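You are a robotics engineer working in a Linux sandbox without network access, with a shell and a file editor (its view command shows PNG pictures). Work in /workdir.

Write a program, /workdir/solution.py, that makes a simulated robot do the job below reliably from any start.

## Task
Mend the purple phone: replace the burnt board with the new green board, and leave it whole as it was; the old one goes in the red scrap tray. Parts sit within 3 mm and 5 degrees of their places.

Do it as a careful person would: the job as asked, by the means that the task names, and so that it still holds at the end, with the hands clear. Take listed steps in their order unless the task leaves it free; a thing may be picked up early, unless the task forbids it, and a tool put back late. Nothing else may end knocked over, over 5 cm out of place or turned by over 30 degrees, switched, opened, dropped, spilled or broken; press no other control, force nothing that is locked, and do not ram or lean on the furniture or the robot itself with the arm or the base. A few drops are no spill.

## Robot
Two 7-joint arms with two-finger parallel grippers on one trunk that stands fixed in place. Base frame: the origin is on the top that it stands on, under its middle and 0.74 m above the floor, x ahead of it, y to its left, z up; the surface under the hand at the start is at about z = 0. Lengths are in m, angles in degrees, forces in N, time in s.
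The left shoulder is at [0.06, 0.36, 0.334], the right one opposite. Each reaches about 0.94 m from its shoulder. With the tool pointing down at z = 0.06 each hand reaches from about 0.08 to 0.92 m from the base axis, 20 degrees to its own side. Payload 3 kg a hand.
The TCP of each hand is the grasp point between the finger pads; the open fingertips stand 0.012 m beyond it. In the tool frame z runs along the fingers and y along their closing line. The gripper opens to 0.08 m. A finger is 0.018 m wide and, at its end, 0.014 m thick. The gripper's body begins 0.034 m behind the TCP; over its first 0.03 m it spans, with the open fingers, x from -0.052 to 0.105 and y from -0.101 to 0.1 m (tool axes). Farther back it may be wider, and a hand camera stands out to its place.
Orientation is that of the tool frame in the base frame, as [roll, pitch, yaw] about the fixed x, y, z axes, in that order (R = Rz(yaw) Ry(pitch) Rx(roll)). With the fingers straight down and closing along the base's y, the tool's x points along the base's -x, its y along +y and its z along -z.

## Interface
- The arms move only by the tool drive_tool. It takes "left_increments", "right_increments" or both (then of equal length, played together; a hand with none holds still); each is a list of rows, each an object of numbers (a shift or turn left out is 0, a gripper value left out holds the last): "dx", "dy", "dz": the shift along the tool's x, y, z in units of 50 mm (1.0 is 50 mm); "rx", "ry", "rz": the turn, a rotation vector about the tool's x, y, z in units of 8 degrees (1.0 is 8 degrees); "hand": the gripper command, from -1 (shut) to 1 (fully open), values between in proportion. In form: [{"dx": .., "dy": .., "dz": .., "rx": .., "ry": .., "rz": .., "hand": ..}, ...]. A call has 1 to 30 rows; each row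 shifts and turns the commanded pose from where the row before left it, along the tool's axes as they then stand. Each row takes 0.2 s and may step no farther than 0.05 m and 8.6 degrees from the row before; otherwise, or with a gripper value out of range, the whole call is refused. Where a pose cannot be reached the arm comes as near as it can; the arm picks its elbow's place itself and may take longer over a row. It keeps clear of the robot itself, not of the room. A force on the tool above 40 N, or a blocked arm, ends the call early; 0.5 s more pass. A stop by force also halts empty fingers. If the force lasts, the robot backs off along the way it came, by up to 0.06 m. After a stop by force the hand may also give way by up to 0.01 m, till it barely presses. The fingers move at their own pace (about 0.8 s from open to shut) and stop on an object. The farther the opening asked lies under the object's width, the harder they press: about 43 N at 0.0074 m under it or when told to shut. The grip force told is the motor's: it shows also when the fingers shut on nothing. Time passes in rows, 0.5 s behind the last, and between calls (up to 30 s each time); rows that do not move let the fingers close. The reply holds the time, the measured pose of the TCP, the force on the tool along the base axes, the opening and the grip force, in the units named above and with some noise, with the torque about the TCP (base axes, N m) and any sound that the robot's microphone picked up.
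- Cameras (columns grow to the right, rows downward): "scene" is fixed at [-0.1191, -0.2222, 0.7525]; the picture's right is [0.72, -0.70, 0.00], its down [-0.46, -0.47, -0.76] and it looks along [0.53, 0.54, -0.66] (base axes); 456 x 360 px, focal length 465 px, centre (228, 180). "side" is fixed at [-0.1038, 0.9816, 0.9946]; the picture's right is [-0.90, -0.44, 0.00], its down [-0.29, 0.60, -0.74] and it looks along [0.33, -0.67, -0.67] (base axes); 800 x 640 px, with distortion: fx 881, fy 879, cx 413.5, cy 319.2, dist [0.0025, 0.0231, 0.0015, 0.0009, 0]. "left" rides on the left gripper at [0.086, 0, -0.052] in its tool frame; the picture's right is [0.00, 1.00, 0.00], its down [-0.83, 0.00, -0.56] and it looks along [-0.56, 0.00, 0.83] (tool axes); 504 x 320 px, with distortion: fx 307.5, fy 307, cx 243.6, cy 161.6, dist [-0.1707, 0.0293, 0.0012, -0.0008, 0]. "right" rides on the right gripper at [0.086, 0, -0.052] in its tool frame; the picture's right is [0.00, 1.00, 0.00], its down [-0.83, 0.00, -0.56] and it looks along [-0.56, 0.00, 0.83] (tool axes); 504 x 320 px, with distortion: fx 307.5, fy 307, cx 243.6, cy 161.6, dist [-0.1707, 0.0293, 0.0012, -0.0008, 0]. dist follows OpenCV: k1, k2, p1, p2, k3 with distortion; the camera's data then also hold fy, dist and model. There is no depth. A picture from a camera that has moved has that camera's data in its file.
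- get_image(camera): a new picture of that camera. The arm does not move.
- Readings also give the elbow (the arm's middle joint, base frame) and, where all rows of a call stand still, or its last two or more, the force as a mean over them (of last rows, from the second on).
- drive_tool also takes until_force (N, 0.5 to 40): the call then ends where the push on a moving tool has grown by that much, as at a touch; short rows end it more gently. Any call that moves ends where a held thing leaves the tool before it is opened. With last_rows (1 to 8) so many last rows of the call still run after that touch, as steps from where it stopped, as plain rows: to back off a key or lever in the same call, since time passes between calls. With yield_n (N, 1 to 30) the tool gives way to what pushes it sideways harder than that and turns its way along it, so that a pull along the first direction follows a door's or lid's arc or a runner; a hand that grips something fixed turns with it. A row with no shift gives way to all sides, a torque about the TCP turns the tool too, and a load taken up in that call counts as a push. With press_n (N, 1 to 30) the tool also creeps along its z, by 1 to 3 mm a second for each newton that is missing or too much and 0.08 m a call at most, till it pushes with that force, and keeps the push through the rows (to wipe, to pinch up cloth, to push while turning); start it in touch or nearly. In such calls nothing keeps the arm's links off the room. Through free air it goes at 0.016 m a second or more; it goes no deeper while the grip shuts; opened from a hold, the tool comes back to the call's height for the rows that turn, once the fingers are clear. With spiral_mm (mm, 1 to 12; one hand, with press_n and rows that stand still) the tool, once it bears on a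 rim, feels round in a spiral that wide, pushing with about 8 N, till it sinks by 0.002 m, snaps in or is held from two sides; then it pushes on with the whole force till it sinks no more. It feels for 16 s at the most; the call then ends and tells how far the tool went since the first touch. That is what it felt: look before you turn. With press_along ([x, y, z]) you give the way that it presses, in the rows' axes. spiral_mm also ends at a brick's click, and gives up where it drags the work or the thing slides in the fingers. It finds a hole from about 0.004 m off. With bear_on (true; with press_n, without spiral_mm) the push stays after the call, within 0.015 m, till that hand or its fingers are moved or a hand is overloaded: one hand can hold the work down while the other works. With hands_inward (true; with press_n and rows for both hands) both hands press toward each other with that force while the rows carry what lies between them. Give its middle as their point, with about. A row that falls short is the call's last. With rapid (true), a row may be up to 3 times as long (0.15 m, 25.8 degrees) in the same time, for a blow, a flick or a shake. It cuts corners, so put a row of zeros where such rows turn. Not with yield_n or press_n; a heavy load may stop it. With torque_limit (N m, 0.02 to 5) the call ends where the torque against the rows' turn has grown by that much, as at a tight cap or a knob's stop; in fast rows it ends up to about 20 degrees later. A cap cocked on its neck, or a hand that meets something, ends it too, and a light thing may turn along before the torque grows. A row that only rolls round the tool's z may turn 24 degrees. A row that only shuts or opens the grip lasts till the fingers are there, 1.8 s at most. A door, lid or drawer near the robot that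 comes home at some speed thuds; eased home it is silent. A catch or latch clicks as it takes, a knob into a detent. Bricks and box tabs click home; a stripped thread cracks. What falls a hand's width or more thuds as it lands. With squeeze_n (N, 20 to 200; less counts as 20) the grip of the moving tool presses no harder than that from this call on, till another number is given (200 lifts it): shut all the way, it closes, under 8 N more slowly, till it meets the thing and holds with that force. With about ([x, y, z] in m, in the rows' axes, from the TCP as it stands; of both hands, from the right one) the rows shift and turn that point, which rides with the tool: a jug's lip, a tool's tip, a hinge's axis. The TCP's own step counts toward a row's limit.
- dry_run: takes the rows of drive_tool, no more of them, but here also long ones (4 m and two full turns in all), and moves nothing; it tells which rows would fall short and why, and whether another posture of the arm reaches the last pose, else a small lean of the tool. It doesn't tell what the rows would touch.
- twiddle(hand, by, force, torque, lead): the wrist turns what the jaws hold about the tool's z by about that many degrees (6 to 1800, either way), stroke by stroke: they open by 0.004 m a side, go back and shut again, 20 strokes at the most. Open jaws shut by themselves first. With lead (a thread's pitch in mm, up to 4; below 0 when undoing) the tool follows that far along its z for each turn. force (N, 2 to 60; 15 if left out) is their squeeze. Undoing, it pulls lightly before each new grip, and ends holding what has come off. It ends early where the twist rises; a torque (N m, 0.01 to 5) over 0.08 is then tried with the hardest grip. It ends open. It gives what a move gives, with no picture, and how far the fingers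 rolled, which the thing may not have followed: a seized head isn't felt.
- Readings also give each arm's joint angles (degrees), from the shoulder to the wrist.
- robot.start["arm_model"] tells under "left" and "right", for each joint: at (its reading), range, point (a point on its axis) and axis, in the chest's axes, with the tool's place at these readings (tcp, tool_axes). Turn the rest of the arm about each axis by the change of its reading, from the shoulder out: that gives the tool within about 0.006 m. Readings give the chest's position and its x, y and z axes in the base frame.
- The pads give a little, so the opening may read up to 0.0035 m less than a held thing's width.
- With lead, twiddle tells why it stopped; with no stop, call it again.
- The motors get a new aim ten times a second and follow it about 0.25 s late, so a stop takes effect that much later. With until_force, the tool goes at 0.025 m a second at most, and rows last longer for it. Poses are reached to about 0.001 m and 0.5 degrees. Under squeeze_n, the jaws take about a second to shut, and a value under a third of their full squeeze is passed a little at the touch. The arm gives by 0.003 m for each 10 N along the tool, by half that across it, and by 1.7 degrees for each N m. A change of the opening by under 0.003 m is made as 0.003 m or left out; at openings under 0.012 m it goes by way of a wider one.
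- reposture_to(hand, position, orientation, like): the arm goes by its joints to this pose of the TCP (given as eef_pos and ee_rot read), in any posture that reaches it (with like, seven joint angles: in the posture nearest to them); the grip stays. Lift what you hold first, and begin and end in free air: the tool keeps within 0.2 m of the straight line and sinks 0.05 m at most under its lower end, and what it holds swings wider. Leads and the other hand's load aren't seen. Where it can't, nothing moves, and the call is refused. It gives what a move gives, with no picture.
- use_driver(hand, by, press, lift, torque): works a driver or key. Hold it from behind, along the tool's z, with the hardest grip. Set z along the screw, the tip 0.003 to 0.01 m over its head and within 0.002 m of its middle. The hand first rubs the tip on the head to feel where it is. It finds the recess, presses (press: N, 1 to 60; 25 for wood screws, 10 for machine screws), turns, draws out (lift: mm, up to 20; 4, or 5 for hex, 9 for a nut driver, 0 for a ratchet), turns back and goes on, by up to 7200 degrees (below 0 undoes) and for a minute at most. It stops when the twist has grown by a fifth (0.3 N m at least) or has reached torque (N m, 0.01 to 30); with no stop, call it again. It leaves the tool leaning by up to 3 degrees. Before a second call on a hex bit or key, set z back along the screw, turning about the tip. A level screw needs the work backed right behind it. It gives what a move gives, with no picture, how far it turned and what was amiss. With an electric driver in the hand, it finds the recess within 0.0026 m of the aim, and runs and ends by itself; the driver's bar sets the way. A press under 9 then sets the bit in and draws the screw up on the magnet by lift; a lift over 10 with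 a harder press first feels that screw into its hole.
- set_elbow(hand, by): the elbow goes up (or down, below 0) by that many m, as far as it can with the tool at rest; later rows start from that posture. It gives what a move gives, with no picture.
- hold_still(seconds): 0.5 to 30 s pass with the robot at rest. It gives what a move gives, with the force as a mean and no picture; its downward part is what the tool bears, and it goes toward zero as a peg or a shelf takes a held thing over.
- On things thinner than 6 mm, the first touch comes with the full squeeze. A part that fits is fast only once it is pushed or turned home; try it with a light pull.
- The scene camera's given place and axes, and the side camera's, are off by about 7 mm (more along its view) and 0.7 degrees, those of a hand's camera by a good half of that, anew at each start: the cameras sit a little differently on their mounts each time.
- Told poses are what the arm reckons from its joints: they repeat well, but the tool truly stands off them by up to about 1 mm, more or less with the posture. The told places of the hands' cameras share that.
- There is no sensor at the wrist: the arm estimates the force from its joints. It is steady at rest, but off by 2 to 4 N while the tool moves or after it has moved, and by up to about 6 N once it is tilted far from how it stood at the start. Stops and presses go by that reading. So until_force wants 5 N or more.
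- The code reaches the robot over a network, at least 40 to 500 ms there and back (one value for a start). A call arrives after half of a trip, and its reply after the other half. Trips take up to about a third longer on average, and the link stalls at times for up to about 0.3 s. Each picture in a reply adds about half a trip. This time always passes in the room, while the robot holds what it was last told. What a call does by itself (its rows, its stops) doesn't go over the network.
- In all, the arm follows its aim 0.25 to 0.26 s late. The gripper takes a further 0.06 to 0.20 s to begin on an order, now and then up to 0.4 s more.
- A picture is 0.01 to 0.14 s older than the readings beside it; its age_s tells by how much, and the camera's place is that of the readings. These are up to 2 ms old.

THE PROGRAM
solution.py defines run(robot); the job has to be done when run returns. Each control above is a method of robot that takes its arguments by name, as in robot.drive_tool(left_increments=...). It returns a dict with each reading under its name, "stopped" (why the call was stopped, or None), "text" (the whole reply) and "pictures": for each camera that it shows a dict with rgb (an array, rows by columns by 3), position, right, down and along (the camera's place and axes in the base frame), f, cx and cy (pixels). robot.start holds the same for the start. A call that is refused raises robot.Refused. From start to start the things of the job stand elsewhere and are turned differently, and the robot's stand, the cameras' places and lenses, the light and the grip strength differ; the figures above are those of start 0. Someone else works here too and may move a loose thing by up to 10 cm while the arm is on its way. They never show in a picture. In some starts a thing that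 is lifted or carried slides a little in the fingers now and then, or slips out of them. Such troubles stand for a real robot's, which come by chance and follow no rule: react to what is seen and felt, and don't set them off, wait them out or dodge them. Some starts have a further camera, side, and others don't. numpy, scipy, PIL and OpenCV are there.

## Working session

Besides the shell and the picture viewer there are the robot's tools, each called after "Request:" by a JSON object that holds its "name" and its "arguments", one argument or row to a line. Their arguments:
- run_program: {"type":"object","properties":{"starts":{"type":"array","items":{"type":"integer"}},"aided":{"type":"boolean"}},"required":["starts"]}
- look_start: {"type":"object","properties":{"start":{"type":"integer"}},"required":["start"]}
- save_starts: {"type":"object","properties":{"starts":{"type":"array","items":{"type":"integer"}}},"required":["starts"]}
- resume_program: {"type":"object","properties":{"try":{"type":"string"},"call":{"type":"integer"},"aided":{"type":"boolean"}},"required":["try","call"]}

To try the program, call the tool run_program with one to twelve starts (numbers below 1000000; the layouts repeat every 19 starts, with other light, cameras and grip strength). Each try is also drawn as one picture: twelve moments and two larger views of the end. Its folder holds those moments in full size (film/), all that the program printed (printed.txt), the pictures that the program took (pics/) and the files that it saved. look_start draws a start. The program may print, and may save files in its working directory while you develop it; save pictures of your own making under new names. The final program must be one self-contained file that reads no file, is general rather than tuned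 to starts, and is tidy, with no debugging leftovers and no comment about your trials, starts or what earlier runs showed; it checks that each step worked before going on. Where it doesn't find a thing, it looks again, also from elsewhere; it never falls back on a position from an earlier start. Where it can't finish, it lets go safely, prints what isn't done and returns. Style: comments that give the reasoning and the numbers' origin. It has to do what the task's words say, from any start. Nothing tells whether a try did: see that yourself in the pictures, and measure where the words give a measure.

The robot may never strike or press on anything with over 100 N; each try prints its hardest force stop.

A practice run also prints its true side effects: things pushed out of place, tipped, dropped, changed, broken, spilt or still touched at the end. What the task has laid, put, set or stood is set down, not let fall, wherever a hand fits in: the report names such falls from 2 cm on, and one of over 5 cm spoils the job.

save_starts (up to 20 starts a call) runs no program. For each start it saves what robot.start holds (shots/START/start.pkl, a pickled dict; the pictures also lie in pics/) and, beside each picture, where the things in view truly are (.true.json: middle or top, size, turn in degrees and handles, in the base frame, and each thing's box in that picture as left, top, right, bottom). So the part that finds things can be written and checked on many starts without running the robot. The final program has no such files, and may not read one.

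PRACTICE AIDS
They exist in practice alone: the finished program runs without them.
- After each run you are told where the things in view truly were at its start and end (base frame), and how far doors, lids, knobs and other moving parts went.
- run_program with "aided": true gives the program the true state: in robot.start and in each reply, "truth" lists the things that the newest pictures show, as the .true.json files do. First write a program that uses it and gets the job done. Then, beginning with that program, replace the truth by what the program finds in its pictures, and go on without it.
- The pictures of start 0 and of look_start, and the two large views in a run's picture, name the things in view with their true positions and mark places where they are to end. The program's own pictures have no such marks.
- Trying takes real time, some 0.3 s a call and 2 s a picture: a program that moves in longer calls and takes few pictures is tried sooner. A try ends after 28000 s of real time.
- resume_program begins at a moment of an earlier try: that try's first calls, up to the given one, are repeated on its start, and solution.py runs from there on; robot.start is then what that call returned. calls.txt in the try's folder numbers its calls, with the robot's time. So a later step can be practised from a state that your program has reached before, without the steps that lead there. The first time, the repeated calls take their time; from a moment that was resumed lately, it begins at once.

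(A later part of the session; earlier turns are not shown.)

```bash
cd /workdir; ls; ls dev src; wc -l src/*.py; cat dev/build.sh
```

```text
__pycache__
dev
pics
runs
shots
solution.py
src
start0
tmp
dev:
base.py
build.sh
data.py
dbg.py
drop.py
drop2.py
e1.py
e10.py
e11.py
e12.py
e13.py
e14.py
e15.py
e16.py
e2.py
e3.py
e4.py
e5.py
e6.py
e7.py
e8.py
e9.py
f1.py
f2.py
f3.py
f4.py
f4.sh
ins.py
l2.sh
lg.sh
lib.py
mont.py
mounts.py
off.py
q.py
see.py
show.py
sub.py
t1.py
t2.py
t3.py
tune.py
vis.py
x1.py
zoom.py

src:
p1_frames.py
p2_shapes.py
p3_vision.py
p4_hand.py
p5_job.py
   84 src/p1_frames.py
  199 src/p2_shapes.py
  296 src/p3_vision.py
  178 src/p4_hand.py
  638 src/p5_job.py
 1395 total
#!/bin/sh
cd /workdir
python - <<'PY'
import re,glob
s='\n\n\n'.join(open(f).read().strip('\n') for f in sorted(glob.glob('/workdir/src/p*.py')))+'\n'
open('/workdir/tmp/clean.py','w').write(s)
PY
if [ "$1" = clean ]; then cp tmp/clean.py solution.py; else cat tmp/clean.py dev/dbg.py $1 > solution.py; fi
python -m py_compile solution.py && wc -l tmp/clean.py
```

```bash
cd /workdir; cat src/p1_frames.py src/p2_shapes.py
```

```text
"""Mend the purple phone: swap its burnt port board for the new green one.

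The right hand takes off the cover, the aerial, the battery and the speaker and lays them on the
mat, puts the burnt board in the scrap tray, and then snaps in the new board and the four parts in
reverse order. Everything is found with the right hand's camera, by fitting the things' edges.

Frames are 4 x 4 matrices in m. Drawings of things are in mm. Angles are in degrees.
"""
import itertools
import re
from functools import partial

import cv2
import numpy as np
from numpy.linalg import inv, norm
from scipy.spatial.transform import Rotation

MM = 0.001


class Trouble(Exception):
    """A step did not work. It may be tried again after a new look."""


class Stuck(Exception):
    """The job cannot be finished."""


# ---------------------------------------------------------------------------------------- frames

def pose(shift=(0, 0, 0), spin=(0, 0, 0)):
    frame = np.eye(4)
    frame[:3, :3] = Rotation.from_rotvec(spin, degrees=True).as_matrix()
    frame[:3, 3] = shift
    return frame


def level(x, y, z=0.0, yaw=0.0):
    return pose((x, y, z), (0, 0, yaw))


def up(height):
    return level(0, 0, height)


def down(x, y, z, yaw=0.0, lean=0.0):
    """The tool pointing down. A lean above 0 turns its camera toward straight down."""
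    return level(x, y, z, yaw) @ pose(spin=(0, 180 + lean, 0))


def nudge(change):
    """A frame from three shifts in mm and three turns in degrees."""
    return pose(np.asarray(change[:3]) * MM, change[3:])


def at_height(frame, z):
    return up(z - frame[2, 3]) @ frame


def apply(frame, points):
    return points @ frame[:3, :3].T + frame[:3, 3]


def spin_of(frame):
    return Rotation.from_matrix(frame[:3, :3]).as_rotvec(degrees=True)


def yaw_of(frame):
    """Taken from the y axis, which a thing shares with the tool that holds it."""
    return np.degrees(np.arctan2(-frame[0, 1], frame[1, 1]))


def tilt_of(frame):
    return np.degrees(np.arccos(min(abs(frame[2, 2]), 1.0)))


def wrap(angle):
    return (angle + 180) % 360 - 180


def close_to(a, b, distance, angle):
    return norm(a[:3, 3] - b[:3, 3]) < distance and norm(spin_of(inv(a) @ b)) < angle


# -------------------------------------------------------------------------------------- drawings

# Typical colours in the hand camera. Only differences between them are used, so the light's
# brightness and cast hardly matter.
COLOURS = dict(blue=(25, 110, 150), black=(20, 20, 20), dark=(50, 50, 55), grey=(100, 100, 105),
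               silver=(160, 160, 160), white=(190, 190, 190), purple=(80, 40, 120),
               gold=(150, 110, 35), green=(30, 105, 50), brown=(70, 45, 25), red=(150, 30, 25))


class Shape:
    """A thing drawn from above: coloured patches to find it by, and edge points to measure it by.

    Edges run anticlockwise round their inside. Each point has a tangent, the step in colour from
    inside to outside (none for an outline, which may stand before anything), and a drop: where a
    side wall faces the camera, the outline is the wall's foot, that much lower.
    """

    def __init__(self, top=0.0, slack=1, fair=0.6, turn=180):
        self.top = top * MM  # the height at which the patches are sought
        self.slack = slack  # the pixels by which an edge may miss and still agree
        self.fair = fair  # the share of edges that must agree where the thing is expected
        self.turn = turn  # how far it is sought turned either way: 90 if both ends look alike
        self.patches = []
        self.edges = np.zeros((0, 10))
        self.blocks = []  # what the fingers must keep off; a part is gripped by its first block

    def block(self, x0, x1, y0, y1, top):
        self.blocks.append(np.multiply((x0, x1, y0, y1, top), MM))

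    def patch(self, x0, x1, y0, y1, colour):
        self.patches.append((x0 * MM, x1 * MM, y0 * MM, y1 * MM, COLOURS[colour]))

    def point(self, place, tangent, colours, drop=0.0):
        step = np.zeros(3)
        if colours:
            inside, outside = colours.split()
            step = np.subtract(COLOURS[outside], COLOURS[inside])
            step = step / norm(step)
        row = np.r_[np.multiply(place, MM), tangent, step, drop * MM]
        self.edges = np.vstack([self.edges, row])

    def line(self, a, b, count, colours=None, drop=0.0):
        run = np.subtract(b, a)
        for share in (np.arange(count) + 0.5) / count:
            self.point(a + share * run, run / norm(run), colours, drop)

    def box(self, x0, x1, y0, y1, z, sides, colours=None, drop=0.0, corner=1.0):
        """sides gives the number of points on the near, left, far and right side."""
        ends = (((x0, y1 - corner), (x0, y0 + corner)), ((x1 - corner, y1), (x0 + corner, y1)),
                ((x1, y0 + corner), (x1, y1 - corner)), ((x0 + corner, y0), (x1 - corner, y0)))
        for (a, b), count in zip(ends, sides):
            self.line((*a, z), (*b, z), count, colours, drop)

    def arc(self, x, y, radius, z, angles, colours):
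        for a in np.radians(angles):
            self.point((x + radius * np.cos(a), y + radius * np.sin(a), z),
                       (-np.sin(a), np.cos(a), 0), colours)

    def bounds(self):
        """x0, x1, y0, y1 of the whole thing, in m."""
        sides = np.array([patch[:4] for patch in self.patches])
        return sides[:, 0].min(), sides[:, 1].max(), sides[:, 2].min(), sides[:, 3].max()


# All dimensions below were measured in close pictures of the calibrated hand camera. A drawing's
# x runs along the phone toward its lens, its y to the left and its z up from the thing's underside.

def draw_fingers(gap):
    """In the tool frame: the pads' tips, and the seams between the pads and their white backs."""
    shape, half = Shape(), gap / 2 / MM
    shape.line((9, half + 7.5, 9.5), (9, half + 2, 9.5), 5, "black silver")
    shape.line((9, -half - 2, 9.5), (9, -half - 7.5, 9.5), 5, "black silver")
    shape.line((9, half + 9.15, -2), (9, half + 9.15, 8), 8, "black white")
    shape.line((9, -half - 9.15, 8), (9, -half - 9.15, -2), 8, "black white")
    return shape


def draw_holder():
    """The holder's base and near jaw, which stay in view while the hand works on the phone.

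    The base's near edge is left out: its glossy wall mirrors the mat.
    """
    shape = Shape(top=14, slack=1.5, turn=90)  # the jaw's edges are rounded
    shape.patch(-85, 85, -60, 60, "dark")
    shape.patch(-75, -63, -24, 24, "silver")
    shape.patch(63, 75, -24, 24, "silver")
    shape.box(-85, 85, -59.7, 59.7, 13.85, (0, 24, 0, 24), "dark blue", drop=13, corner=6)
    shape.box(-74.2, -63.8, -23.65, 23.65, 29.55, (16, 5, 16, 5), "silver dark")
    shape.block(-85, 85, -60, 60, 14)
    shape.block(-75, 93, -24, 24, 30)  # the jaws and their screw
    shape.block(-63, 63, -28, 28, 31)  # the open phone
    shape.block(26, 63, -26, 26, 38)  # its main board and lens
    return shape


def draw_rest():
    """The block on which the new board is laid out, in that board's frame lowered to the mat."""
    shape = Shape()
    shape.block(-21, 31, -32, 32, 13)
    return shape


def draw_tray():
    shape = Shape(top=16, slack=2, fair=0.5, turn=90)  # rounded, and partly behind a held board
    shape.patch(-42.5, 42.5, -55, 55, "red")
    shape.box(-42.3, 42.3, -54.8, 54.8, 19.3, (16, 12, 16, 12), "red blue", drop=16, corner=12)
    shape.block(-43, 43, -55, 55, 4)
    for side in (1, -1):
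        shape.block(41 * side - 2, 41 * side + 2, -55, 55, 20)
        shape.block(-43, 43, 53 * side - 2, 53 * side + 2, 20)
    return shape


def draw_cover():
    """Its ends mirror their surroundings, so the lens and the grille stand in for them."""
    shape = Shape(top=10.2, fair=0.75)  # its long sides alone would agree by 0.62
    shape.block(-63, 63, -29, 29, 10.2)
    shape.patch(-63, 63, -29, 29, "purple")
    shape.patch(42, 56, -2.5, 23.5, "black")
    shape.box(-63, 63, -29, 29, 9.15, (0, 30, 0, 30), drop=7.7, corner=9)
    shape.box(41.8, 56.05, -2.45, 23.4, 10.25, (6, 4, 6, 4), "black purple", corner=2.5)
    for hole in range(-4, 5):
        shape.arc(-52.1, 2.53 * hole, 0.58, 10.25, (0, 90, 180, 270), "black purple")
    return shape


def draw_phone():
    """The whole phone in its holder, where the cover's underside lies 30 mm up."""
    shape, cover = draw_holder(), draw_cover()
    cover.edges[:, 2] += 30 * MM
    shape.top, shape.slack, shape.turn = 30 * MM, 1, 180
    shape.patches += cover.patches
    shape.edges = np.vstack([shape.edges, cover.edges])
    return shape


def draw_aerial():
    shape = Shape(top=7.5)
    shape.block(-11, 11, -26.5, 26.5, 7.5)
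    shape.patch(-11, 11, -26.5, 26.5, "black")
    shape.box(-10.5, 11, -26.3, 26.3, 7.5, (12, 0, 12, 0), drop=1, corner=3)
    for x, y0, y1, count in ((3.6, 11, 22, 6), (-3.15, 4.3, 10, 4), (4.8, -22, -5.6, 9)):
        shape.patch(x - 0.8, x + 0.8, y0, y1, "gold")
        shape.box(x - 0.8, x + 0.8, y0, y1, 7.5, (count, 0, count, 0), "gold dark")
    for y, x0, x1, count in ((22.2, -6.5, 3.4, 6), (10.45, -2.6, 3.6, 3), (-22.1, -6.5, 4.6, 6)):
        shape.patch(x0, x1, y - 0.8, y + 0.8, "gold")
        shape.box(x0, x1, y - 0.8, y + 0.8, 7.5, (0, count, 0, count), "gold dark")
    return shape


def draw_battery():
    shape = Shape(top=6.2)
    shape.block(-30.3, 30.8, -22, 22, 6.2)
    shape.patch(-30.3, 25.4, -22, 22, "silver")
    shape.patch(25.4, 30.8, -22, 22, "gold")
    shape.patch(-25, -18, -13, 13, "grey")
    shape.box(-30.25, 25.4, -21.9, 21.9, 6.2, (0, 18, 0, 18), "silver dark")
    shape.box(-30.25, 25.4, -21.9, 21.9, 6.2, (14, 0, 0, 0), drop=5.2)
    shape.line((-30.25, 21, 6.2), (-30.25, -21, 6.2), 14, "silver dark")
    shape.line((25.4, 21, 6.2), (25.4, -21, 6.2), 12, "gold silver")
    shape.line((30.85, -21, 6.2), (30.85, 21, 6.2), 8, drop=5.2)
    shape.line((-17.9, -12, 6.2), (-17.9, 12, 6.2), 12, "dark white")  # the bar code's edge
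    return shape


def draw_speaker():
    shape = Shape(top=5.3, turn=90)
    shape.block(-4.6, 4.5, -24, 24, 5.3)
    shape.patch(-4.6, 4.5, -24, 24, "silver")
    shape.patch(-3.2, 3, -9, 9, "dark")
    shape.box(-4.65, 4.45, -24, 24, 5.3, (14, 0, 14, 0), drop=4.4)
    shape.box(-3.23, 3.03, -6.6, 6.6, 5.3, (8, 0, 8, 0), "dark silver", corner=0)
    for side in (1, -1):
        shape.arc(-0.1, 6.6 * side, 3.13, 5.3, side * np.arange(30, 151, 30), "dark silver")
        shape.arc(-0.1, 18.4 * side, 1.8, 5.3, np.arange(0, 360, 45), "dark silver")
    return shape


def draw_board(plate, blocks, port):
    """Both boards have one outline and differ in colour. The origin lies between the blocks."""
    shape = Shape(top=3)
    shape.block(-6, 2.3, -23, 23, 5.7)  # its two blocks as one
    shape.block(-7, 22.8, -23, 23, 1.25)
    shape.block(-8.5, -1.3, -4.2, 4.2, 4.25)  # the port
    shape.patch(-7, 12.3, -23, 23, plate)
    shape.patch(12.3, 22.8, -7, 7, "gold")
    shape.patch(-8.5, -1.3, -4.2, 4.2, port)
    shape.box(12.3, 22.8, -7, 7, 1, (0, 4, 6, 4))  # the flat cable
    shape.line((12.3, 6, 1.2), (12.3, -6, 1.2), 6, "gold " + plate)
    shape.line((18.7, 4.5, 1.1), (18.7, -4.5, 1.1), 5, "white dark")  # its bright pad
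    shape.box(-8.5, -1.25, -4.2, 4.2, 4.25, (0, 3, 4, 3), port + " " + plate, drop=1.5)
    for y0, y1, inner in ((13, 23, (0, 0, 5, 5)), (-23, -13, (0, 5, 5, 0))):
        shape.patch(-6, 2.3, y0, y1, blocks)
        shape.box(-5.5, 2.3, y0, y1, 5.7, inner, blocks + " " + plate)
    for y0, y1 in ((7, 23), (-23, -7)):
        shape.box(-7.1, 12.3, y0, y1, 1.25, (5, 0, 5, 0), drop=0.85)
    return shape
```

```bash
cd /workdir; cat src/p3_vision.py
```

```text
# ---------------------------------------------------------------------------------------- vision

def camera_frame(picture):
    axes = np.column_stack([picture["right"], picture["down"], picture["along"]])
    return pose(picture["position"], Rotation.from_matrix(axes).as_rotvec(degrees=True))


class View:
    """A picture of the hand camera, with the tool's frame and opening at that moment."""

    def __init__(self, picture, tool, gap, mount):
        self.rgb = picture["rgb"].astype(np.float32)
        self.lens, self.tool, self.gap = picture, tool, gap
        self.set_mount(mount)

    def set_mount(self, mount):
        self.camera = self.tool @ mount
        self.into_camera = inv(self.camera)

    def project(self, points):
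        lens, ray = self.lens, apply(self.into_camera, points)
        depth = np.maximum(ray[..., 2], 0.001)
        x, y = ray[..., 0] / depth, ray[..., 1] / depth
        k1, k2, p1, p2, k3 = lens.get("dist", np.zeros(5))
        r2 = np.minimum(x * x + y * y, 2.0)  # the lens formula folds back far outside the picture
        gain = 1 + r2 * (k1 + r2 * (k2 + r2 * k3))
        u = x * gain + 2 * p1 * x * y + p2 * (r2 + 2 * x * x)
        v = y * gain + 2 * p2 * x * y + p1 * (r2 + 2 * y * y)
        fx, fy = lens["f"], lens.get("fy", lens["f"])
        return np.stack([fx * u + lens["cx"], fy * v + lens["cy"]], -1)

    def shows(self, points, behind_fingers=False):
        """Which points lie in the picture and, unless that is allowed, not behind a finger."""
        pixels = self.project(points)
        seen = ((pixels > 3) & (pixels < np.subtract(self.rgb.shape[1::-1], 4))).all(-1)
        if not behind_fingers:
            into_tool = inv(self.tool)
            eye = apply(into_tool, self.camera[:3, 3])
            ray = apply(into_tool, points) - eye
            for x in (0.009, 0.0, -0.009):  # a finger's front, middle and back
                share = (x - eye[0]) / np.minimum(ray[..., 0], -1e-6)
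                y = np.abs(eye[1] + share * ray[..., 1]) - self.gap / 2
                z = eye[2] + share * ray[..., 2]
                thick = np.where(z < -0.004, 0.04, 0.015)  # it widens above its pad
                seen &= ~((share < 1.02) & (z < 0.013) & (y > -0.0008) & (y < thick))
        return seen

    def colours(self, points):
        pixels = self.project(points).astype(np.float32)
        return cv2.remap(self.rgb, pixels[..., 0], pixels[..., 1], cv2.INTER_LINEAR)


class Match:
    """The picture's edges that lie within reach pixels of a shape's points, sought across them."""

    def __init__(self, view, shape, frame, reach):
        place, tangent, step, drop = np.split(shape.edges, (3, 6, 9), axis=1)
        eye = apply(inv(frame), view.camera[:3, 3])
        wall_shows = ((eye - place) * np.cross(tangent, (0, 0, 1))).sum(1, keepdims=True) > 0
        self.points = place - wall_shows * drop * (0, 0, 1)
        pixels = view.project(apply(frame, self.points))
        along = view.project(apply(frame, self.points + 0.1 * MM * tangent)) - pixels
        along /= norm(along, axis=1, keepdims=True) + 1e-12
        self.across = np.c_[-along[:, 1], along[:, 0]]

        # Colour profiles in half pixels, each a mean over 4 px along the edge against the grain.
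        offsets = np.arange(-reach - 1.5, reach + 1.6, 0.5)
        grid = (pixels[:, None, None] + offsets[:, None, None] * self.across[:, None, None]
                + np.arange(-1.5, 2)[:, None] * along[:, None, None])
        grid = grid.reshape(len(place), -1, 2).astype(np.float32)
        profile = cv2.remap(view.rgb, grid[..., 0], grid[..., 1], cv2.INTER_CUBIC,
                            borderMode=cv2.BORDER_REPLICATE).reshape(len(place), -1, 4, 3).mean(2)
        slope = (profile[:, 4:] + profile[:, 3:-1] - profile[:, 1:-3] - profile[:, :-4]) / 2
        slope = np.where(step.any(1, keepdims=True), (slope * step[:, None]).sum(2),
                         norm(slope, axis=2))

        # The strongest peak, nearer ones preferred, placed finely by a parabola.
        before, peak, after, offsets = slope[:, :-2], slope[:, 1:-1], slope[:, 2:], offsets[3:-3]
        peak = np.where((peak >= before) & (peak > after), peak, 0)
        index = (peak * np.exp(-0.5 * (offsets / (0.8 * reach)) ** 2)).argmax(1)
        before, peak, after = (a[np.arange(len(place)), index] for a in (before, peak, after))
        fine = 0.25 * (before - after) / np.minimum(before - 2 * peak + after, -1e-6)
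        miss = offsets[index] + np.clip(fine, -0.25, 0.25)
        self.found = pixels + miss[:, None] * self.across

        # The grain gives steps of up to about 4 grey levels. A shape without patches is the
        # fingers' own, which they cannot hide.
        self.seen = view.shows(apply(frame, self.points), behind_fingers=not shape.patches)
        self.weight = self.seen * np.clip((peak - 4) / 15, 0, 1)
        self.agrees = self.seen & (peak > 7) & (np.abs(miss) < shape.slack)

    def errors(self, view, frame):
        pixels = view.project(apply(frame, self.points))
        return ((pixels - self.found) * self.across).sum(1) * self.weight


def agreement(sights):
    """The share of the visible edge points that have an edge within a pixel.

    Half of all points are counted at least, so that a thing mostly out of view can't score high.
    """
    matches = [Match(view, shape, frame, 2 * shape.slack) for view, shape, frame in sights]
    seen = np.concatenate([match.seen for match in matches])
    return sum(match.agrees.sum() for match in matches) / max(seen.sum(), len(seen) / 2)


def adjust(sights_for, spread, reaches):
    """Finds the numbers that lay drawings on pictures; returns them and the agreement.

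    sights_for(numbers) lists (view, shape, frame), and spread is how far each number may be
    expected to lie from 0. The reach narrows from round to round, and so does the error beyond
    which a point counts less (robust Gauss-Newton).
    """
    spread = np.asarray(spread, float)
    unit = np.eye(len(spread))
    scaled = np.zeros(len(spread))
    for reach in reaches:
        matches = [Match(*sight, reach) for sight in sights_for(scaled * spread)]

        def errors(trial):
            return np.concatenate([match.errors(view, frame) for match, (view, _, frame)
                                   in zip(matches, sights_for(trial * spread))])

        error = errors(scaled)
        slopes = np.column_stack([(errors(scaled + 0.001 * e) - error) / 0.001 for e in unit])
        for _ in range(5):
            weighted = slopes.T / (1 + (error / (0.2 * reach)) ** 2)
            change = np.linalg.solve(weighted @ slopes + unit, weighted @ error + scaled)
            scaled, error = scaled - change, error - slopes @ change
    return scaled * spread, agreement(sights_for(scaled * spread))


# How far a thing may be from where it is thought to be: shifts in mm, turns in degrees.
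LYING = (4, 4, 0.3, 0.05, 0.05, 4)
HELD = (3, 0.5, 1, 0.3, 0.4, 0.7)
ASKEW = (4, 4, 4, 10, 10, 6)
WIDE = (10, 7, 5, 3, 2, 2)  # the reaches for a fit that starts from a rough guess
SURE = 0.8  # an agreement that wrong fits seldom reach


def refine(views, shape, frame, spread, reaches=(7, 5, 3, 2, 2)):
    """The shape's frame as the pictures show it, starting from a near guess, and its agreement."""
    change, score = adjust(lambda change: [(view, shape, frame @ nudge(change)) for view in views],
                           spread, reaches)
    return frame @ nudge(change), score


def score_of(fit):
    return fit[1]


def track(view, shape, frame, spread):
    """As refine, but it also starts from up to 6 mm along x, where few edges give it a hold."""
    best = refine([view], shape, frame, spread)
    for shift in (-3, 3, -6, 6):
        if best[1] < SURE:
            start = frame @ level(shift * MM, 0)
            best = max(best, refine([view], shape, start, spread), key=score_of)
    return best


def hue_heavy(colours):
    """Colours with most of their brightness taken out, as shadows and glare change it most."""
    return colours - 0.6 * np.mean(colours, -1, keepdims=True)


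def guesses(view, shape, around, radius, margin=3):
    """Level frames near the frame around where the view, seen from above, looks like the shape.

    So many cells of ground round it are compared too. At -1 only the marks on it count.
    """
    x0, x1, y0, y1 = shape.bounds()
    cell = max(x1 - x0, y1 - y0) / 32
    xs, ys = (np.arange(a - margin * cell, b + (margin + 0.5) * cell, cell)
              for a, b in ((x0, x1), (y0, y1)))
    templates = []
    for ground in ("blue", "red", "grey"):  # the mat, the tray, or anything without colour
        template = np.full((len(xs), len(ys), 3), COLOURS[ground], np.float32)
        for a0, a1, b0, b1, colour in shape.patches:
            share = np.outer(np.clip(np.minimum(xs - a0, a1 - xs) / cell + 0.5, 0, 1),
                             np.clip(np.minimum(ys - b0, b1 - ys) / cell + 0.5, 0, 1))
            template += share[..., None] * (colour - template)
        if COLOURS[ground] != shape.patches[0][4]:  # red on red would match anything
            templates.append(hue_heavy(cv2.GaussianBlur(template, (0, 0), 0.6)))

    steps = int(radius / cell)
    wide_x, wide_y = (axis[0] + cell * np.arange(-steps, len(axis) + steps) for axis in (xs, ys))
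    plane = np.stack(np.broadcast_arrays(wide_x[:, None], wide_y, shape.top), -1)
    found = []
    for yaw in np.arange(-shape.turn, shape.turn, 10):
        turned = level(*around[:3, 3], yaw_of(around) + yaw)
        points = apply(turned, plane)
        seen, plan = view.shows(points), view.colours(points)
        if not seen.any():
            continue
        plan[~seen] = plan[seen].mean(0)
        plan = hue_heavy(cv2.GaussianBlur(plan, (0, 0), 0.6))
        likeness = np.max([cv2.matchTemplate(plan, t, cv2.TM_CCOEFF_NORMED) for t in templates], 0)
        likeness *= seen[len(xs) // 2:, len(ys) // 2:][:2 * steps + 1, :2 * steps + 1]
        for _ in range(2):  # the best two places, as a neighbour may look more alike
            row, column = np.unravel_index(likeness.argmax(), likeness.shape)
            found.append((likeness[row, column],
                          turned @ level((row - steps) * cell, (column - steps) * cell)))
            likeness[max(row - 8, 0):row + 9, max(column - 8, 0):column + 9] = 0
    best = []
    for _, frame in sorted(found, key=lambda entry: -entry[0]):
        if len(best) < 8 and not any(close_to(frame, other, 8 * cell, 25) for other in best):
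            best.append(frame)
    return best


def level_fits(views, shape, around, radius):
    """Fits of the shape lying level, in any turn, within radius of around and at its height."""
    return [refine(views, shape, start, LYING, WIDE)
            for view in views for start in guesses(view, shape, around, radius)]


def free_fits(views, shape, arounds, radius):
    """Fits of a shape that may also lean on something. Its height and tilt take two views."""
    leans = [pose(spin=(x, y, 0)) for x, y in ((0, 0), (20, 0), (-20, 0), (0, 20), (0, -20))]
    fits = []
    for view in views:
        starts = [start for around, margin in itertools.product(arounds, (3, -1))
                  for start in guesses(view, shape, around, radius, margin)]
        fits += [refine(views, shape, start, LYING, WIDE) for start in starts]
        rough = [refine([view], shape, start @ lean, ASKEW, WIDE)
                 for start, lean in itertools.product(starts, leans)]
        for frame, _ in sorted(rough, key=score_of)[-15:]:
            frame, score = refine(views, shape, frame, ASKEW, WIDE + (2, 2))
            fits.append((frame, score - 0.05))  # a freer fit always agrees a little better
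    return fits


def tint(colours):
    """How far colours are from grey, and which way, whatever their brightness."""
    brightness = np.mean(colours, -1, keepdims=True)
    return (colours - brightness) / (brightness + 10)


def has_hue(colours, colour):
    """Gloss may wash a colour out to a fifth of its tint, so a little less than that is enough."""
    full = tint(np.array(colour))
    return tint(colours) @ full > 0.15 * (full @ full)


def colour_fits(view, shape, frame):
    """A coloured thing must show its hue on a good third of it. That tells the boards apart."""
    x0, x1, y0, y1, colour = shape.patches[0]
    xs, ys = np.linspace(x0, x1, 12)[1:-1], np.linspace(y0, y1, 12)[1:-1]
    points = apply(frame, np.stack(np.broadcast_arrays(xs[:, None], ys, shape.top), -1))
    seen = view.shows(points)
    grey = np.ptp(colour) < 10
    return seen.any() and (grey or has_hue(view.colours(points)[seen], colour).mean() > 0.35)


def mount_from_fingers(views, told):
    """The camera's place on the hand, roughly, from where it sees the fingers.

    It may sit some mm off its told place, most along its view, so the fit has several starts.
    """
    fingers = [draw_fingers(view.gap) for view in views]
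    best = told, 0.0
    for across, along in itertools.product((0, -6, 6), (0, -10, 10, -20, 20)):
        start = told @ level(0, across * MM, along * MM)

        def sights(change):
            for view in views:
                view.set_mount(start @ nudge(change))
            return [(view, shape, view.tool) for view, shape in zip(views, fingers)]

        if best[1] < 0.95:
            change, score = adjust(sights, (5, 5, 10, 0.1, 0.1, 0.4), (20, 14, 10, 6, 4, 2))
            best = max(best, (start @ nudge(change), score), key=score_of)
    return best[0]


def mount_from_phone(views, mount, phone, frame):
    """The camera's place on the hand and the phone's frame, finely, and their agreement.

    The fingers fix the camera's place, and the level phone fixes its turn. The phone may shift
    from view to view, as the tool truly stands up to 1 mm off each told pose.
    """
    fingers = [draw_fingers(view.gap) for view in views]

    def sights(numbers):
        found = []
        for view, shape, shift in zip(views, fingers, numbers[7:].reshape(-1, 3)):
            view.set_mount(mount @ nudge(numbers[:6]))
            found.append((view, shape, view.tool))
            found.append((view, phone, frame @ level(*shift * MM, numbers[6])))
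        return found

    spread = (3, 3, 3, 0.6, 0.6, 0.6, 2) + (3, 3, 3) * len(views)
    numbers, score = adjust(sights, spread, WIDE + (2,))
    shift = numbers[7:].reshape(-1, 3).mean(0)
    return mount @ nudge(numbers[:6]), frame @ level(*shift * MM, numbers[6]), score
```

```bash
cd /workdir; cat src/p4_hand.py
```

```text
# ------------------------------------------------------------------------------------------ hand

# The wrist reaches from yaw -90 to beyond 270. Wide turns are made at this place, where the
# hand's corners, 0.15 m out, clear both arms' bases.
LEAST_YAW = -90
TURNING_PLACE = (0.32, 0.0)
SHOULDERS = ((0.06, -0.36), (0.06, 0.36))
WRIST = np.array([0, 0, -0.207])  # in the tool frame, from the arm model
TIP = 0.0124  # the TCP's height over a surface that the fingertips touch


def wrist_at_limit(tool):
    """Near LEAST_YAW the last joint is at its stop, and the elbow has to swing over to help."""
    return abs(yaw_of(tool) - LEAST_YAW) < 40


def cramp(points):
    """By how much the wrist at these points is too near the right shoulder.

    Within 0.35 m of it the elbow is folded to its limit. The arm then keeps shifting its posture,
    and the hand wobbles so much that a slow touch becomes a blow.
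    """
    return np.maximum(0.35 - norm(points[..., :2] - SHOULDERS[0], axis=-1), 0)


def grid(xs, ys, z):
    return np.stack(np.broadcast_arrays(np.array(xs)[:, None], ys, z), -1)


def hand_points(width, room):
    """Points of the tool frame that the hand's underside passes as it shuts by room to width."""
    inner, outer = width / 2 + MM, (width + room) / 2
    across = np.linspace(-10, 10, 7) * MM
    half = [grid(across, np.linspace(inner, outer + 0.015, 8), TIP),
            grid(across, np.linspace(outer, outer + 0.03, 6), -0.004),  # thicker above the pads
            grid(np.linspace(-0.052, 0.105, 9), np.linspace(0, 0.101, 6), -0.034)]  # the body
    half = np.vstack([points.reshape(-1, 3) for points in half])
    return np.vstack([half, half * (1, -1, 1)])


def row_between(start, goal):
    """A row for drive_tool, whose units are 0.05 m and 8 degrees."""
    change = inv(start) @ goal
    numbers = np.r_[change[:3, 3] / 0.05, spin_of(change) / 8].tolist()
    return dict(zip(("dx", "dy", "dz", "rx", "ry", "rz"), numbers))


def rows_between(start, goal, step):
    """Equal rows along a straight line, of step m and 7 degrees at most while 30 rows suffice."""
    shift, spin = (goal - start)[:3, 3], spin_of(inv(start) @ goal)
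    count = int(np.clip(np.ceil(max(norm(shift) / step, norm(spin) / 7)), 1, 30))
    way = [pose(shift * share) @ start @ pose(spin=spin * share)
           for share in np.linspace(0, 1, count + 1)]
    return [row_between(a, b) for a, b in zip(way, way[1:])]


class Hand:
    """One arm, with its latest readings. aim is the pose from which its next rows start."""

    def __init__(self, robot, side):
        self.robot, self.side = robot, side
        self.yaw = 0.0  # counted on beyond 180 degrees
        self.held_gap = 0.0  # the opening on what it holds, or 0
        self.open_catches = 0  # the catches heard to pop, less those heard to snap
        self.read(robot.start)
        self.aim = self.tool

    def read(self, reply):
        turn = Rotation.from_euler("xyz", reply[self.side + "_ee_rot"], degrees=True)
        self.tool = pose(reply[self.side + "_eef_pos"], turn.as_rotvec(degrees=True))
        self.yaw += wrap(yaw_of(self.tool) - self.yaw)
        self.force = np.array(reply[self.side + "_force"])
        self.gap = reply[self.side + "_finger_gap"]
        self.joints = reply[self.side + "_joint angles"]

    def call(self, control, **arguments):
        """Every call goes through here, since a sound may be told in any reply."""
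        reply = getattr(self.robot, control)(**arguments)
        heard = " ".join(re.findall("heard:.*", reply["text"]))
        self.open_catches += heard.count("pop") - heard.count("snap")
        if self.side + "_eef_pos" in reply:
            self.read(reply)
        return reply

    def drive(self, rows, **options):
        """Plays rows. Returns whether a touch that until_force asked for ended them."""
        stopped = self.call("drive_tool", **{self.side + "_increments": rows}, **options)["stopped"]
        if stopped:
            self.aim = self.tool
        if self.gap < self.held_gap - 0.005:
            self.aim, self.held_gap = self.tool, 0.0
            raise Trouble("it left the fingers")
        if stopped and not ("until_force" in options and "force" in stopped):
            raise Trouble(stopped)
        return bool(stopped)

    def move(self, goal, step=0.03, trust=0.5, **options):
        """Goes straight to goal. Returns whether a touch ended the move.

        The share trust of the miss is made up for in the next move. Under load it must be 0, as
        the miss is then the arm's give.
        """
        for _ in range(2):  # the arm may need a second go while it shifts its elbow
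            if self.drive(rows_between(self.aim, goal, step), **options):
                return True
            if not trust or close_to(self.tool, goal, 0.003, 3):
                miss = inv(goal) @ self.tool
                self.aim = goal @ pose(trust * miss[:3, 3], trust * spin_of(miss))
                return False
            self.aim = self.tool
        raise Trouble("the arm fell short")

    def way_to(self, goal):
        """The poses on the way to goal: up, round by the side the wrist allows, across, down."""
        height = max(self.aim[2, 3], goal[2, 3])
        turn = (yaw_of(goal) - LEAST_YAW) % 360 + LEAST_YAW - self.yaw
        way = [self.aim, at_height(self.aim, height)]
        if abs(turn) > 100:
            way += [down(*TURNING_PLACE, height, self.yaw + turn * third / 3) for third in range(4)]
        way.append(at_height(goal, height))
        return [b for a, b in zip(way, way[1:]) if not close_to(a, b, 0.003, 1)
                and not close_to(b, goal, 0.003, 1)] + [goal]

    def travel(self, goal, step=0.03):
        for place in self.way_to(goal):
            self.move(place, step)

    def square_up(self):
        """Puts the elbow out to the right: in that posture the arm reaches the whole mat."""
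        self.travel(down(0.38, self.tool[1, 3], 0.34))  # the leaflet is 0.27 m tall
        self.call("reposture_to", hand=self.side, position=[0.36, 0.10, 0.33],
                  orientation=[180, 0, 180], like=[50, 0, 10, 120, 0, 55, 65])
        self.aim = self.tool

    def reaches(self, *goals):
        """Whether it could travel to the first of these poses and go on through the others."""
        way = [self.aim] + self.way_to(goals[0]) + list(goals[1:])
        rows = [row_between(a, b) for a, b in zip(way, way[1:])]
        return "fall short" not in self.call("dry_run", **{self.side + "_increments": rows})["text"]

    def grip(self, gap, **options):
        self.held_gap = 0.0
        self.drive([{"hand": min(gap / 0.04 - 1, 1.0)}], **options)

    def lower(self, goal, beyond):
        """Goes down to goal and that far beyond it, or till it touches.

        The last 8 mm take 4 mm a second, since the arm's mass makes a blow of any faster touch.
        The force is told up to 4 N off, so a touch is twice that.
        """
        if self.aim[2, 3] > goal[2, 3] + 0.01:
            self.move(up(0.008) @ goal, until_force=8)
        self.move(up(-beyond) @ goal, step=0.0008, trust=0, until_force=8)

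    def rise(self, height):
        """Straight up to that height, if it is lower."""
        if self.tool[2, 3] < height - 0.001:
            self.move(at_height(self.aim, height), step=0.01, trust=0)

    def press(self, limit, catches):
        """From a touch, pushes down till only so many catches are open, with limit N more at most.

        The arm gives 0.3 mm a newton along the tool, so a step of 1.2 mm adds 4 N. Across it
        gives half that; following that give lets the part slide into its seat. Afterwards the
        push is eased to a few N but not lifted, or the fingers would pull the part out again.
        """
        rest, floor = self.force, self.tool[2, 3] - 0.006
        for _ in range(20):
            load = self.force - rest
            if self.open_catches <= catches or load[2] > limit or self.tool[2, 3] < floor:
                break
            self.move(level(*load[:2] * 0.15 * MM, -1.2 * MM) @ self.aim, trust=0)
        for _ in range(3):
            load = self.force - rest
            if load[2] > 7:
                ease = level(*load[:2] * 0.12 * MM, (load[2] - 3) * 0.3 * MM)
                self.move(ease @ self.aim, step=0.002, trust=0)
```

```bash
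cd /workdir; sed -n 1,330p src/p5_job.py
```

```text
# ------------------------------------------------------------------------------------------- job

CARRY = 0.044  # a carried part's underside: 4 mm over the whole phone, and under 5 cm over the mat
HOVER = 0.052  # the empty hand's lowest point: 12 mm over the phone
SUPPORTS = (0.0, 0.0135, 0.034)  # the mat, the board's rest or the holder's base, the open phone
GRIP = 40  # N; the pull that frees a part is borne by the pads' friction alone
MOVED = 0.11  # someone may move a thing by 0.1 m
CELL = 0.005  # the grain of the plan of the mat
SLOPE = 1.4  # the leaflet behind the mat leans back at 54 degrees

# Poses (x, y, z, yaw, lean) that together show the bench between the robot and the leaflet.
SURVEY = ((0.35, 0.12, 0.32, 0, 35), (0.30, 0.22, 0.24, 0, 30), (0.33, -0.04, 0.24, 0, 25))
# Two lower poses round a place, from which even the speaker is 14 px wide. Their rays cross at 25
# degrees, and both show 0.14 by 0.2 m.
SEARCH_LOOKS = ((0.025, -0.035, 0.11, 0, 25), (-0.01, 0.035, 0.11, 0, 10))
SEARCH_PLACES = list(itertools.product((0.27, 0.39), (-0.18, -0.05, 0.08, 0.21, 0.34)))
# Poses over the phone that differ enough to tell the camera's shifts from its turns.
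CALIBRATION = ((-0.03, 0, 0.13, 0, 0), (0.03, 0, 0.12, 0, 25),
               (-0.03, 0, 0.09, -30, 0), (-0.03, 0, 0.09, 30, 0))


class Thing:
    def __init__(self, name, shape):
        self.name, self.shape = name, shape
        self.frame = None  # where it was last seen


class Part(Thing):
    """A part of the phone. These numbers are given in mm:

    home: its seat's x and z in the holder's frame.
    spot: where it is best laid aside, as x from the robot and y from the holder.
    grasp, pull: the TCP's x and z in its own frame, for putting it in and for pulling it out. At
    z = 13.6 the fingertips end 1.2 mm above its underside, and so above the phone's rim.
    """

    def __init__(self, name, shape, home, spot, grasp=(0, 13.6), pull=None):
        super().__init__(name, shape)
        self.spot, self.home = np.multiply(spot, MM), level(home[0] * MM, 0, home[1] * MM)
        self.grasp, self.pull = (down(x * MM, 0, z * MM) for x, z in (grasp, pull or grasp))
        self.seated = True

    def middle(self):
        """The middle of its top."""
        x0, x1, _, _ = self.shape.bounds()
        return np.array([(x0 + x1) / 2, 0, self.shape.top])

    def width(self, grasp):
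        x0, x1, y0, y1, _ = self.shape.blocks[0]
        return y1 - y0 if abs(grasp[1, 1]) > 0.7 else x1 - x0

    def grasps(self):
        """Ways to grip it, as (cost, kind, grasp): its own grasp turned, leaned, rolled and slid.

        A turn by 90 degrees grips it by its ends. Each departure from its own grasp costs about
        as much as a millimetre of bite. Grasps of one kind need the same reach of the arm.
        """
        x0, x1, *_ = self.shape.blocks[0]
        for turn, lean, roll, slide in itertools.product(
                (0, 180, 90, 270), (0, 15, 25, -15), (0, 12, -12), (0, 5, -5, 18, -18)):
            width = self.width(level(0, 0, 0, turn))
            if width < 0.07:  # the fingers open to 0.08 m
                x = (x0 + x1) / 2 if turn % 180 else self.grasp[0, 3]
                z = self.grasp[2, 3] - TIP - width / 2 * np.sin(np.radians(abs(roll)))
                tips = level(x, 0, z, turn) @ pose((slide * MM, 0, 0), (roll, 0, 0))
                cost = (turn != 0) + (turn == 270) + abs(lean) / 40 + abs(roll) / 12
                cost += min(abs(slide) / 7, 1)
                yield cost, (turn, lean), tips @ down(0, 0, 0, 0, lean) @ up(-TIP)

    def bite(self, grasp):
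        """How deep, in mm, the worse of the two pads holds it, as a mean over its best 5 mm."""
        x0, x1, y0, y1, top = self.shape.blocks[0]
        sides = np.array([1, -1]) * (self.width(grasp) / 2 - 2 * MM)
        x, y, z = apply(grasp, grid(np.arange(-9, 10) * MM, sides, TIP)).T
        depth = np.clip(top - z, 0, top) * ((x0 < x) & (x < x1) & (y0 < y) & (y < y1))
        return np.sort(depth)[:, -5:].mean(1).min() / MM


class Job:
    def __init__(self, robot):
        self.robot, self.hand = robot, Hand(robot, "right")
        self.told_mount = inv(self.hand.tool) @ camera_frame(robot.start["pictures"]["right"])
        self.mount = self.told_mount
        self.survey = []  # the first wide views
        self.plan = self.bare = None  # points on the bench, and which of them show bare mat
        self.leaflet = np.inf  # the x of its foot
        self.held, self.hold = None, None  # the part in the hand, and its frame in the tool's
        self.hold_seen = False  # whether the last picture bore that frame out
        self.failed = []  # the tool's poses in grasps that did not work

        self.holder = Thing("phone", draw_phone())
        self.tray = Thing("scrap tray", draw_tray())
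        self.rest = Thing("board's rest", draw_rest())
        # The spots leave room round each part, and no part is carried over another.
        self.cover = Part("back cover", draw_cover(), (0, 30), (385, -215))
        # The pads are twice as wide as the speaker, so they grip it off its middle: clear of the
        # battery's guides when pulling, and clear of the board's blocks when putting it in.
        self.covering = [
            self.cover,
            Part("aerial", draw_aerial(), (-49.5, 31), (315, -122), (0, 14)),
            Part("battery", draw_battery(), (-6, 32), (392, -122), (0, 13.3)),
            Part("speaker", draw_speaker(), (-43.4, 32), (268, -120), (4, 13.5), (-2.5, 12.9))]
        self.old = Part("burnt board", draw_board("brown", "gold", "black"), (-51, 31), (200, 0))
        self.new = Part("new board", draw_board("green", "silver", "silver"), (-51, 31), (200, 0))
        self.new.seated = False
        self.parts = self.covering + [self.old, self.new]

    # ----- looking

    def look(self):
        picture = self.hand.call("get_image", camera="right")["pictures"]["right"]
        tool = camera_frame(picture) @ inv(self.told_mount)
        return View(picture, tool, self.hand.gap, self.mount)

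    def look_from(self, place):
        self.hand.travel(place)
        return self.look()

    def mat(self):
        """The mat's height as the arm reckons it."""
        return 0.0 if self.holder.frame is None else self.holder.frame[2, 3]

    def seat(self, part):
        return self.holder.frame @ part.home

    def note(self, thing, frame):
        """Notes where a thing is. The holder is a surer guide to seated parts than their edges."""
        thing.frame = frame
        for part in self.parts:
            if part.seated and thing is self.holder:
                part.frame = self.seat(part)

    def placed(self):
        """All things whose place is known."""
        things = [self.holder, self.tray, self.rest] + self.parts
        return [thing for thing in things if thing.frame is not None]

    def accept(self, view, thing, fits, least):
        """Takes the best fit that has the thing's colour as its frame, if it agrees well enough."""
        for frame, score in sorted(fits, key=score_of, reverse=True):
            mistaken = thing is self.old and colour_fits(view, self.new.shape, frame)
            mistaken |= frame[0, 3] > self.leaflet  # the leaflet has pictures of the parts
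            if score >= least and colour_fits(view, thing.shape, frame) and not mistaken:
                self.note(thing, frame)
                return score
        return 0.0

    def see(self, view, thing, least=0.0):
        """Measures a thing where it is expected. Returns the agreement, or 0 if it is not there."""
        fit = track(view, thing.shape, thing.frame, LYING)
        return self.accept(view, thing, [fit], max(thing.shape.fair, least))

    def sight(self, view, thing):
        """Finds a thing that may have been moved: in this view, or else from elsewhere."""
        score = self.see(view, thing)
        if score < SURE:
            fits = level_fits([view], thing.shape, thing.frame, MOVED)
            if not self.accept(view, thing, fits, max(SURE, score + 0.1)) and not score:
                self.hunt(thing)

    def hunt(self, thing):
        """Looks for a thing from over its last place, then from ever farther, in pairs of views."""
        x, y = SURVEY[0][:2] if thing.frame is None else thing.frame[:2, 3]
        places = [(np.clip(x, 0.24, 0.40), y)]
        places += sorted(SEARCH_PLACES, key=lambda place: np.hypot(place[0] - x, place[1] - y))
        if not self.held:
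            self.hand.grip(0.08)  # takes the fingers out of the picture's middle
        best = 0.0
        for place in places:
            looks = [level(*place) @ down(*look) for look in SEARCH_LOOKS]
            if self.hand.reaches(*looks):
                views = [self.look_from(look) for look in looks]
                arounds = [level(*place, self.mat() + height) for height in SUPPORTS]
                if isinstance(thing, Part):
                    self.see(views[0], self.holder, SURE)  # whatever went wrong may have shifted it
                    fits = free_fits(views, thing.shape, arounds, MOVED)
                else:
                    fits = level_fits(views, thing.shape, arounds[0], MOVED)
                best = self.accept(views[0], thing, fits, max(best, 0.66)) or best
                if best >= 0.75:
                    return
        if not best:  # a poorer fit is used only when no place shows a good one
            raise Stuck(f"the {thing.name} was not found")

    def measure_hold(self, view):
        """Sees how the held part sits in the fingers, where it may have slid or swung."""
        part = self.held
        part.frame = view.tool @ self.hold
        fits = [track(view, part.shape, part.frame, HELD)]
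        if fits[0][1] < SURE:
            frame, score = track(view, part.shape, part.frame, ASKEW)
            fits.append((frame, score - 0.1))
        self.hold_seen = self.accept(view, part, fits, part.shape.fair) > 0
        self.hold = inv(view.tool) @ part.frame

    # ----- getting ready

    def get_ready(self):
        """Moves the left hand aside, calibrates the right camera and finds the three things."""
        Hand(self.robot, "left").travel(down(0.33, 0.66, 0.36))
        self.hand.square_up()
        self.survey = [self.look_from(down(*place)) for place in SURVEY]
        self.set_mount(mount_from_fingers(self.survey, self.told_mount))
        self.find(self.holder)
        self.calibrate()
        self.map_mat()
        self.find(self.tray)
        self.find(self.new, SUPPORTS[1])
        if self.new.frame[2, 3] > self.mat() + SUPPORTS[1] / 2:
            self.rest.frame = at_height(self.new.frame, self.mat())

    def set_mount(self, mount):
        self.mount = mount
        for view in self.survey:
            view.set_mount(mount)

    def map_mat(self):
        """Notes where the first views show bare mat, and where the leaflet stands behind it.

        The leaflet's foot is taken from a strip right of the holder, where nothing else stands.
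        """
        self.plan = grid(np.arange(0.14, 0.56, CELL), np.arange(-0.35, 0.4, CELL), self.mat())
        blue = np.any([view.shows(self.plan) & has_hue(view.colours(self.plan), COLOURS["blue"])
                       for view in self.survey], 0)
        self.bare = cv2.medianBlur(blue.astype(np.uint8), 3)  # drops the mat's printed lines
        beside = np.abs(self.plan[0, :, 1] - self.holder.frame[1, 3] + 0.14) < 0.07
        ends = (self.plan[..., 0] * self.bare).max(0)[beside]
        self.leaflet = max(np.percentile(ends, 10), self.holder.frame[0, 3] + 0.11)

    def find(self, thing, height=0.0):
        for view, place in zip(self.survey, SURVEY):
            around = level(place[0] - 0.04, place[1], self.mat() + height)
            if self.accept(view, thing, level_fits([view], thing.shape, around, place[2]), 0.75):
                return
        self.hunt(thing)

    def calibrate(self):
        holder = self.holder
        for _ in range(3):
            views = [self.look_from(holder.frame @ down(*place)) for place in CALIBRATION]
            mount, frame, score = mount_from_phone(views, self.mount, holder.shape, holder.frame)
            if score >= SURE and colour_fits(views[0], self.cover.shape, frame @ self.cover.home):
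                self.set_mount(mount)
                self.note(holder, frame)
                return
            self.hunt(holder)
        raise Stuck("the phone could not be measured")

    # ----- taking a part

    def take(self, part):
        """Grips a part wherever it is, and lifts it to the carrying height."""
        hand = self.hand
        for _ in range(5):
            grasp = self.approach(part)
            if grasp is not None:
                break
        else:
            raise Trouble("it does not stay where it was seen")
        catches = hand.open_catches
        hand.grip(max(part.width(grasp) - 0.02, 0), squeeze_n=GRIP)
        if not -0.003 < hand.gap - part.width(grasp) < 0.004:  # the pads give by about 1 mm
            self.failed.append(hand.tool)
            raise Trouble(f"the fingers closed to {hand.gap / MM:.0f} mm")
        hand.held_gap = hand.gap
        self.held, self.hold = part, inv(grasp)
        if self.in_seat(part):
            self.pull(part, catches)
        else:
            hand.move(up(max(self.mat() + CARRY - part.frame[2, 3], 0.008)) @ hand.aim, step=0.01)
        self.rise(CARRY)
        self.measure_hold(self.look())

    def in_seat(self, part):
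        return part.seated or close_to(part.frame, self.seat(part), 0.003, 5)

    def approach(self, part):
        """Brings the open fingers round a part. Returns the grasp, or None for another go."""
        hand = self.hand
        guide = self.holder if part.seated else part
        grasp, room = self.choose_grasp(part)
        hand.grip(part.width(grasp) + room if room else 0.08)
        view = self.look_from(self.above(part.frame @ grasp))
        self.sight(view, guide)
        if self.over_tray(part):
            self.sight(view, self.tray)

        grasp, room = self.choose_grasp(part)
        goal = part.frame @ grasp
        if not close_to(hand.tool, self.above(goal), 0.008, 10):
            return None
        if not room:
            self.drag(part, goal)
            self.hunt(part)
            return None
        if abs(hand.gap - part.width(grasp) - room) > 0.003:  # the gripper's least step
            hand.grip(part.width(grasp) + room)
        for back, step in ((0.012, 0.004), (0.005, 0.002), (0, 0.001)):  # ever more slowly
            if hand.move(goal @ up(-back), step=step, trust=0.8, until_force=8):
                grasp = grasp @ up((inv(goal) @ hand.tool)[2, 3])  # a touch ended it higher up
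                break

        # The fingers may hide most of a loose part; the opening on it then tells if it is there.
        seen = self.see(self.look(), guide)
        deep = close_to(hand.tool, goal, 0.002, 3)
        ready = (seen and deep) if part.seated else (deep or part.bite(grasp) > 2)
        if ready and close_to(hand.tool, part.frame @ grasp, 0.002, 3):
            return grasp
        self.failed.append(goal)
        raise Trouble("the fingers did not get round it")

    def raised(self, tool, height):
        """That pose of the tool, raised if need be till the whole hand is so high over the mat."""
        lowest = apply(tool, hand_points(0.06, 0.02))[:, 2].min()
        return up(max(self.mat() + height - lowest, 0)) @ tool

    def above(self, goal):
        return self.raised(goal @ up(-0.02), HOVER)

    def rise(self, height):
        self.hand.rise(self.raised(self.hand.tool, height)[2, 3])

    def clearance(self, points):
        """How far the lowest of these points stays above all that is known to lie under it."""
        least = np.min(points[:, 2] - np.maximum(self.mat(), SLOPE * (points[:, 0] - self.leaflet)))
        for thing in self.placed():
            x, y, z = apply(inv(thing.frame), points).T
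            for x0, x1, y0, y1, top in thing.shape.blocks:
                least = np.min(z[(x0 < x) & (x < x1) & (y0 < y) & (y < y1)] - top, initial=least)
```

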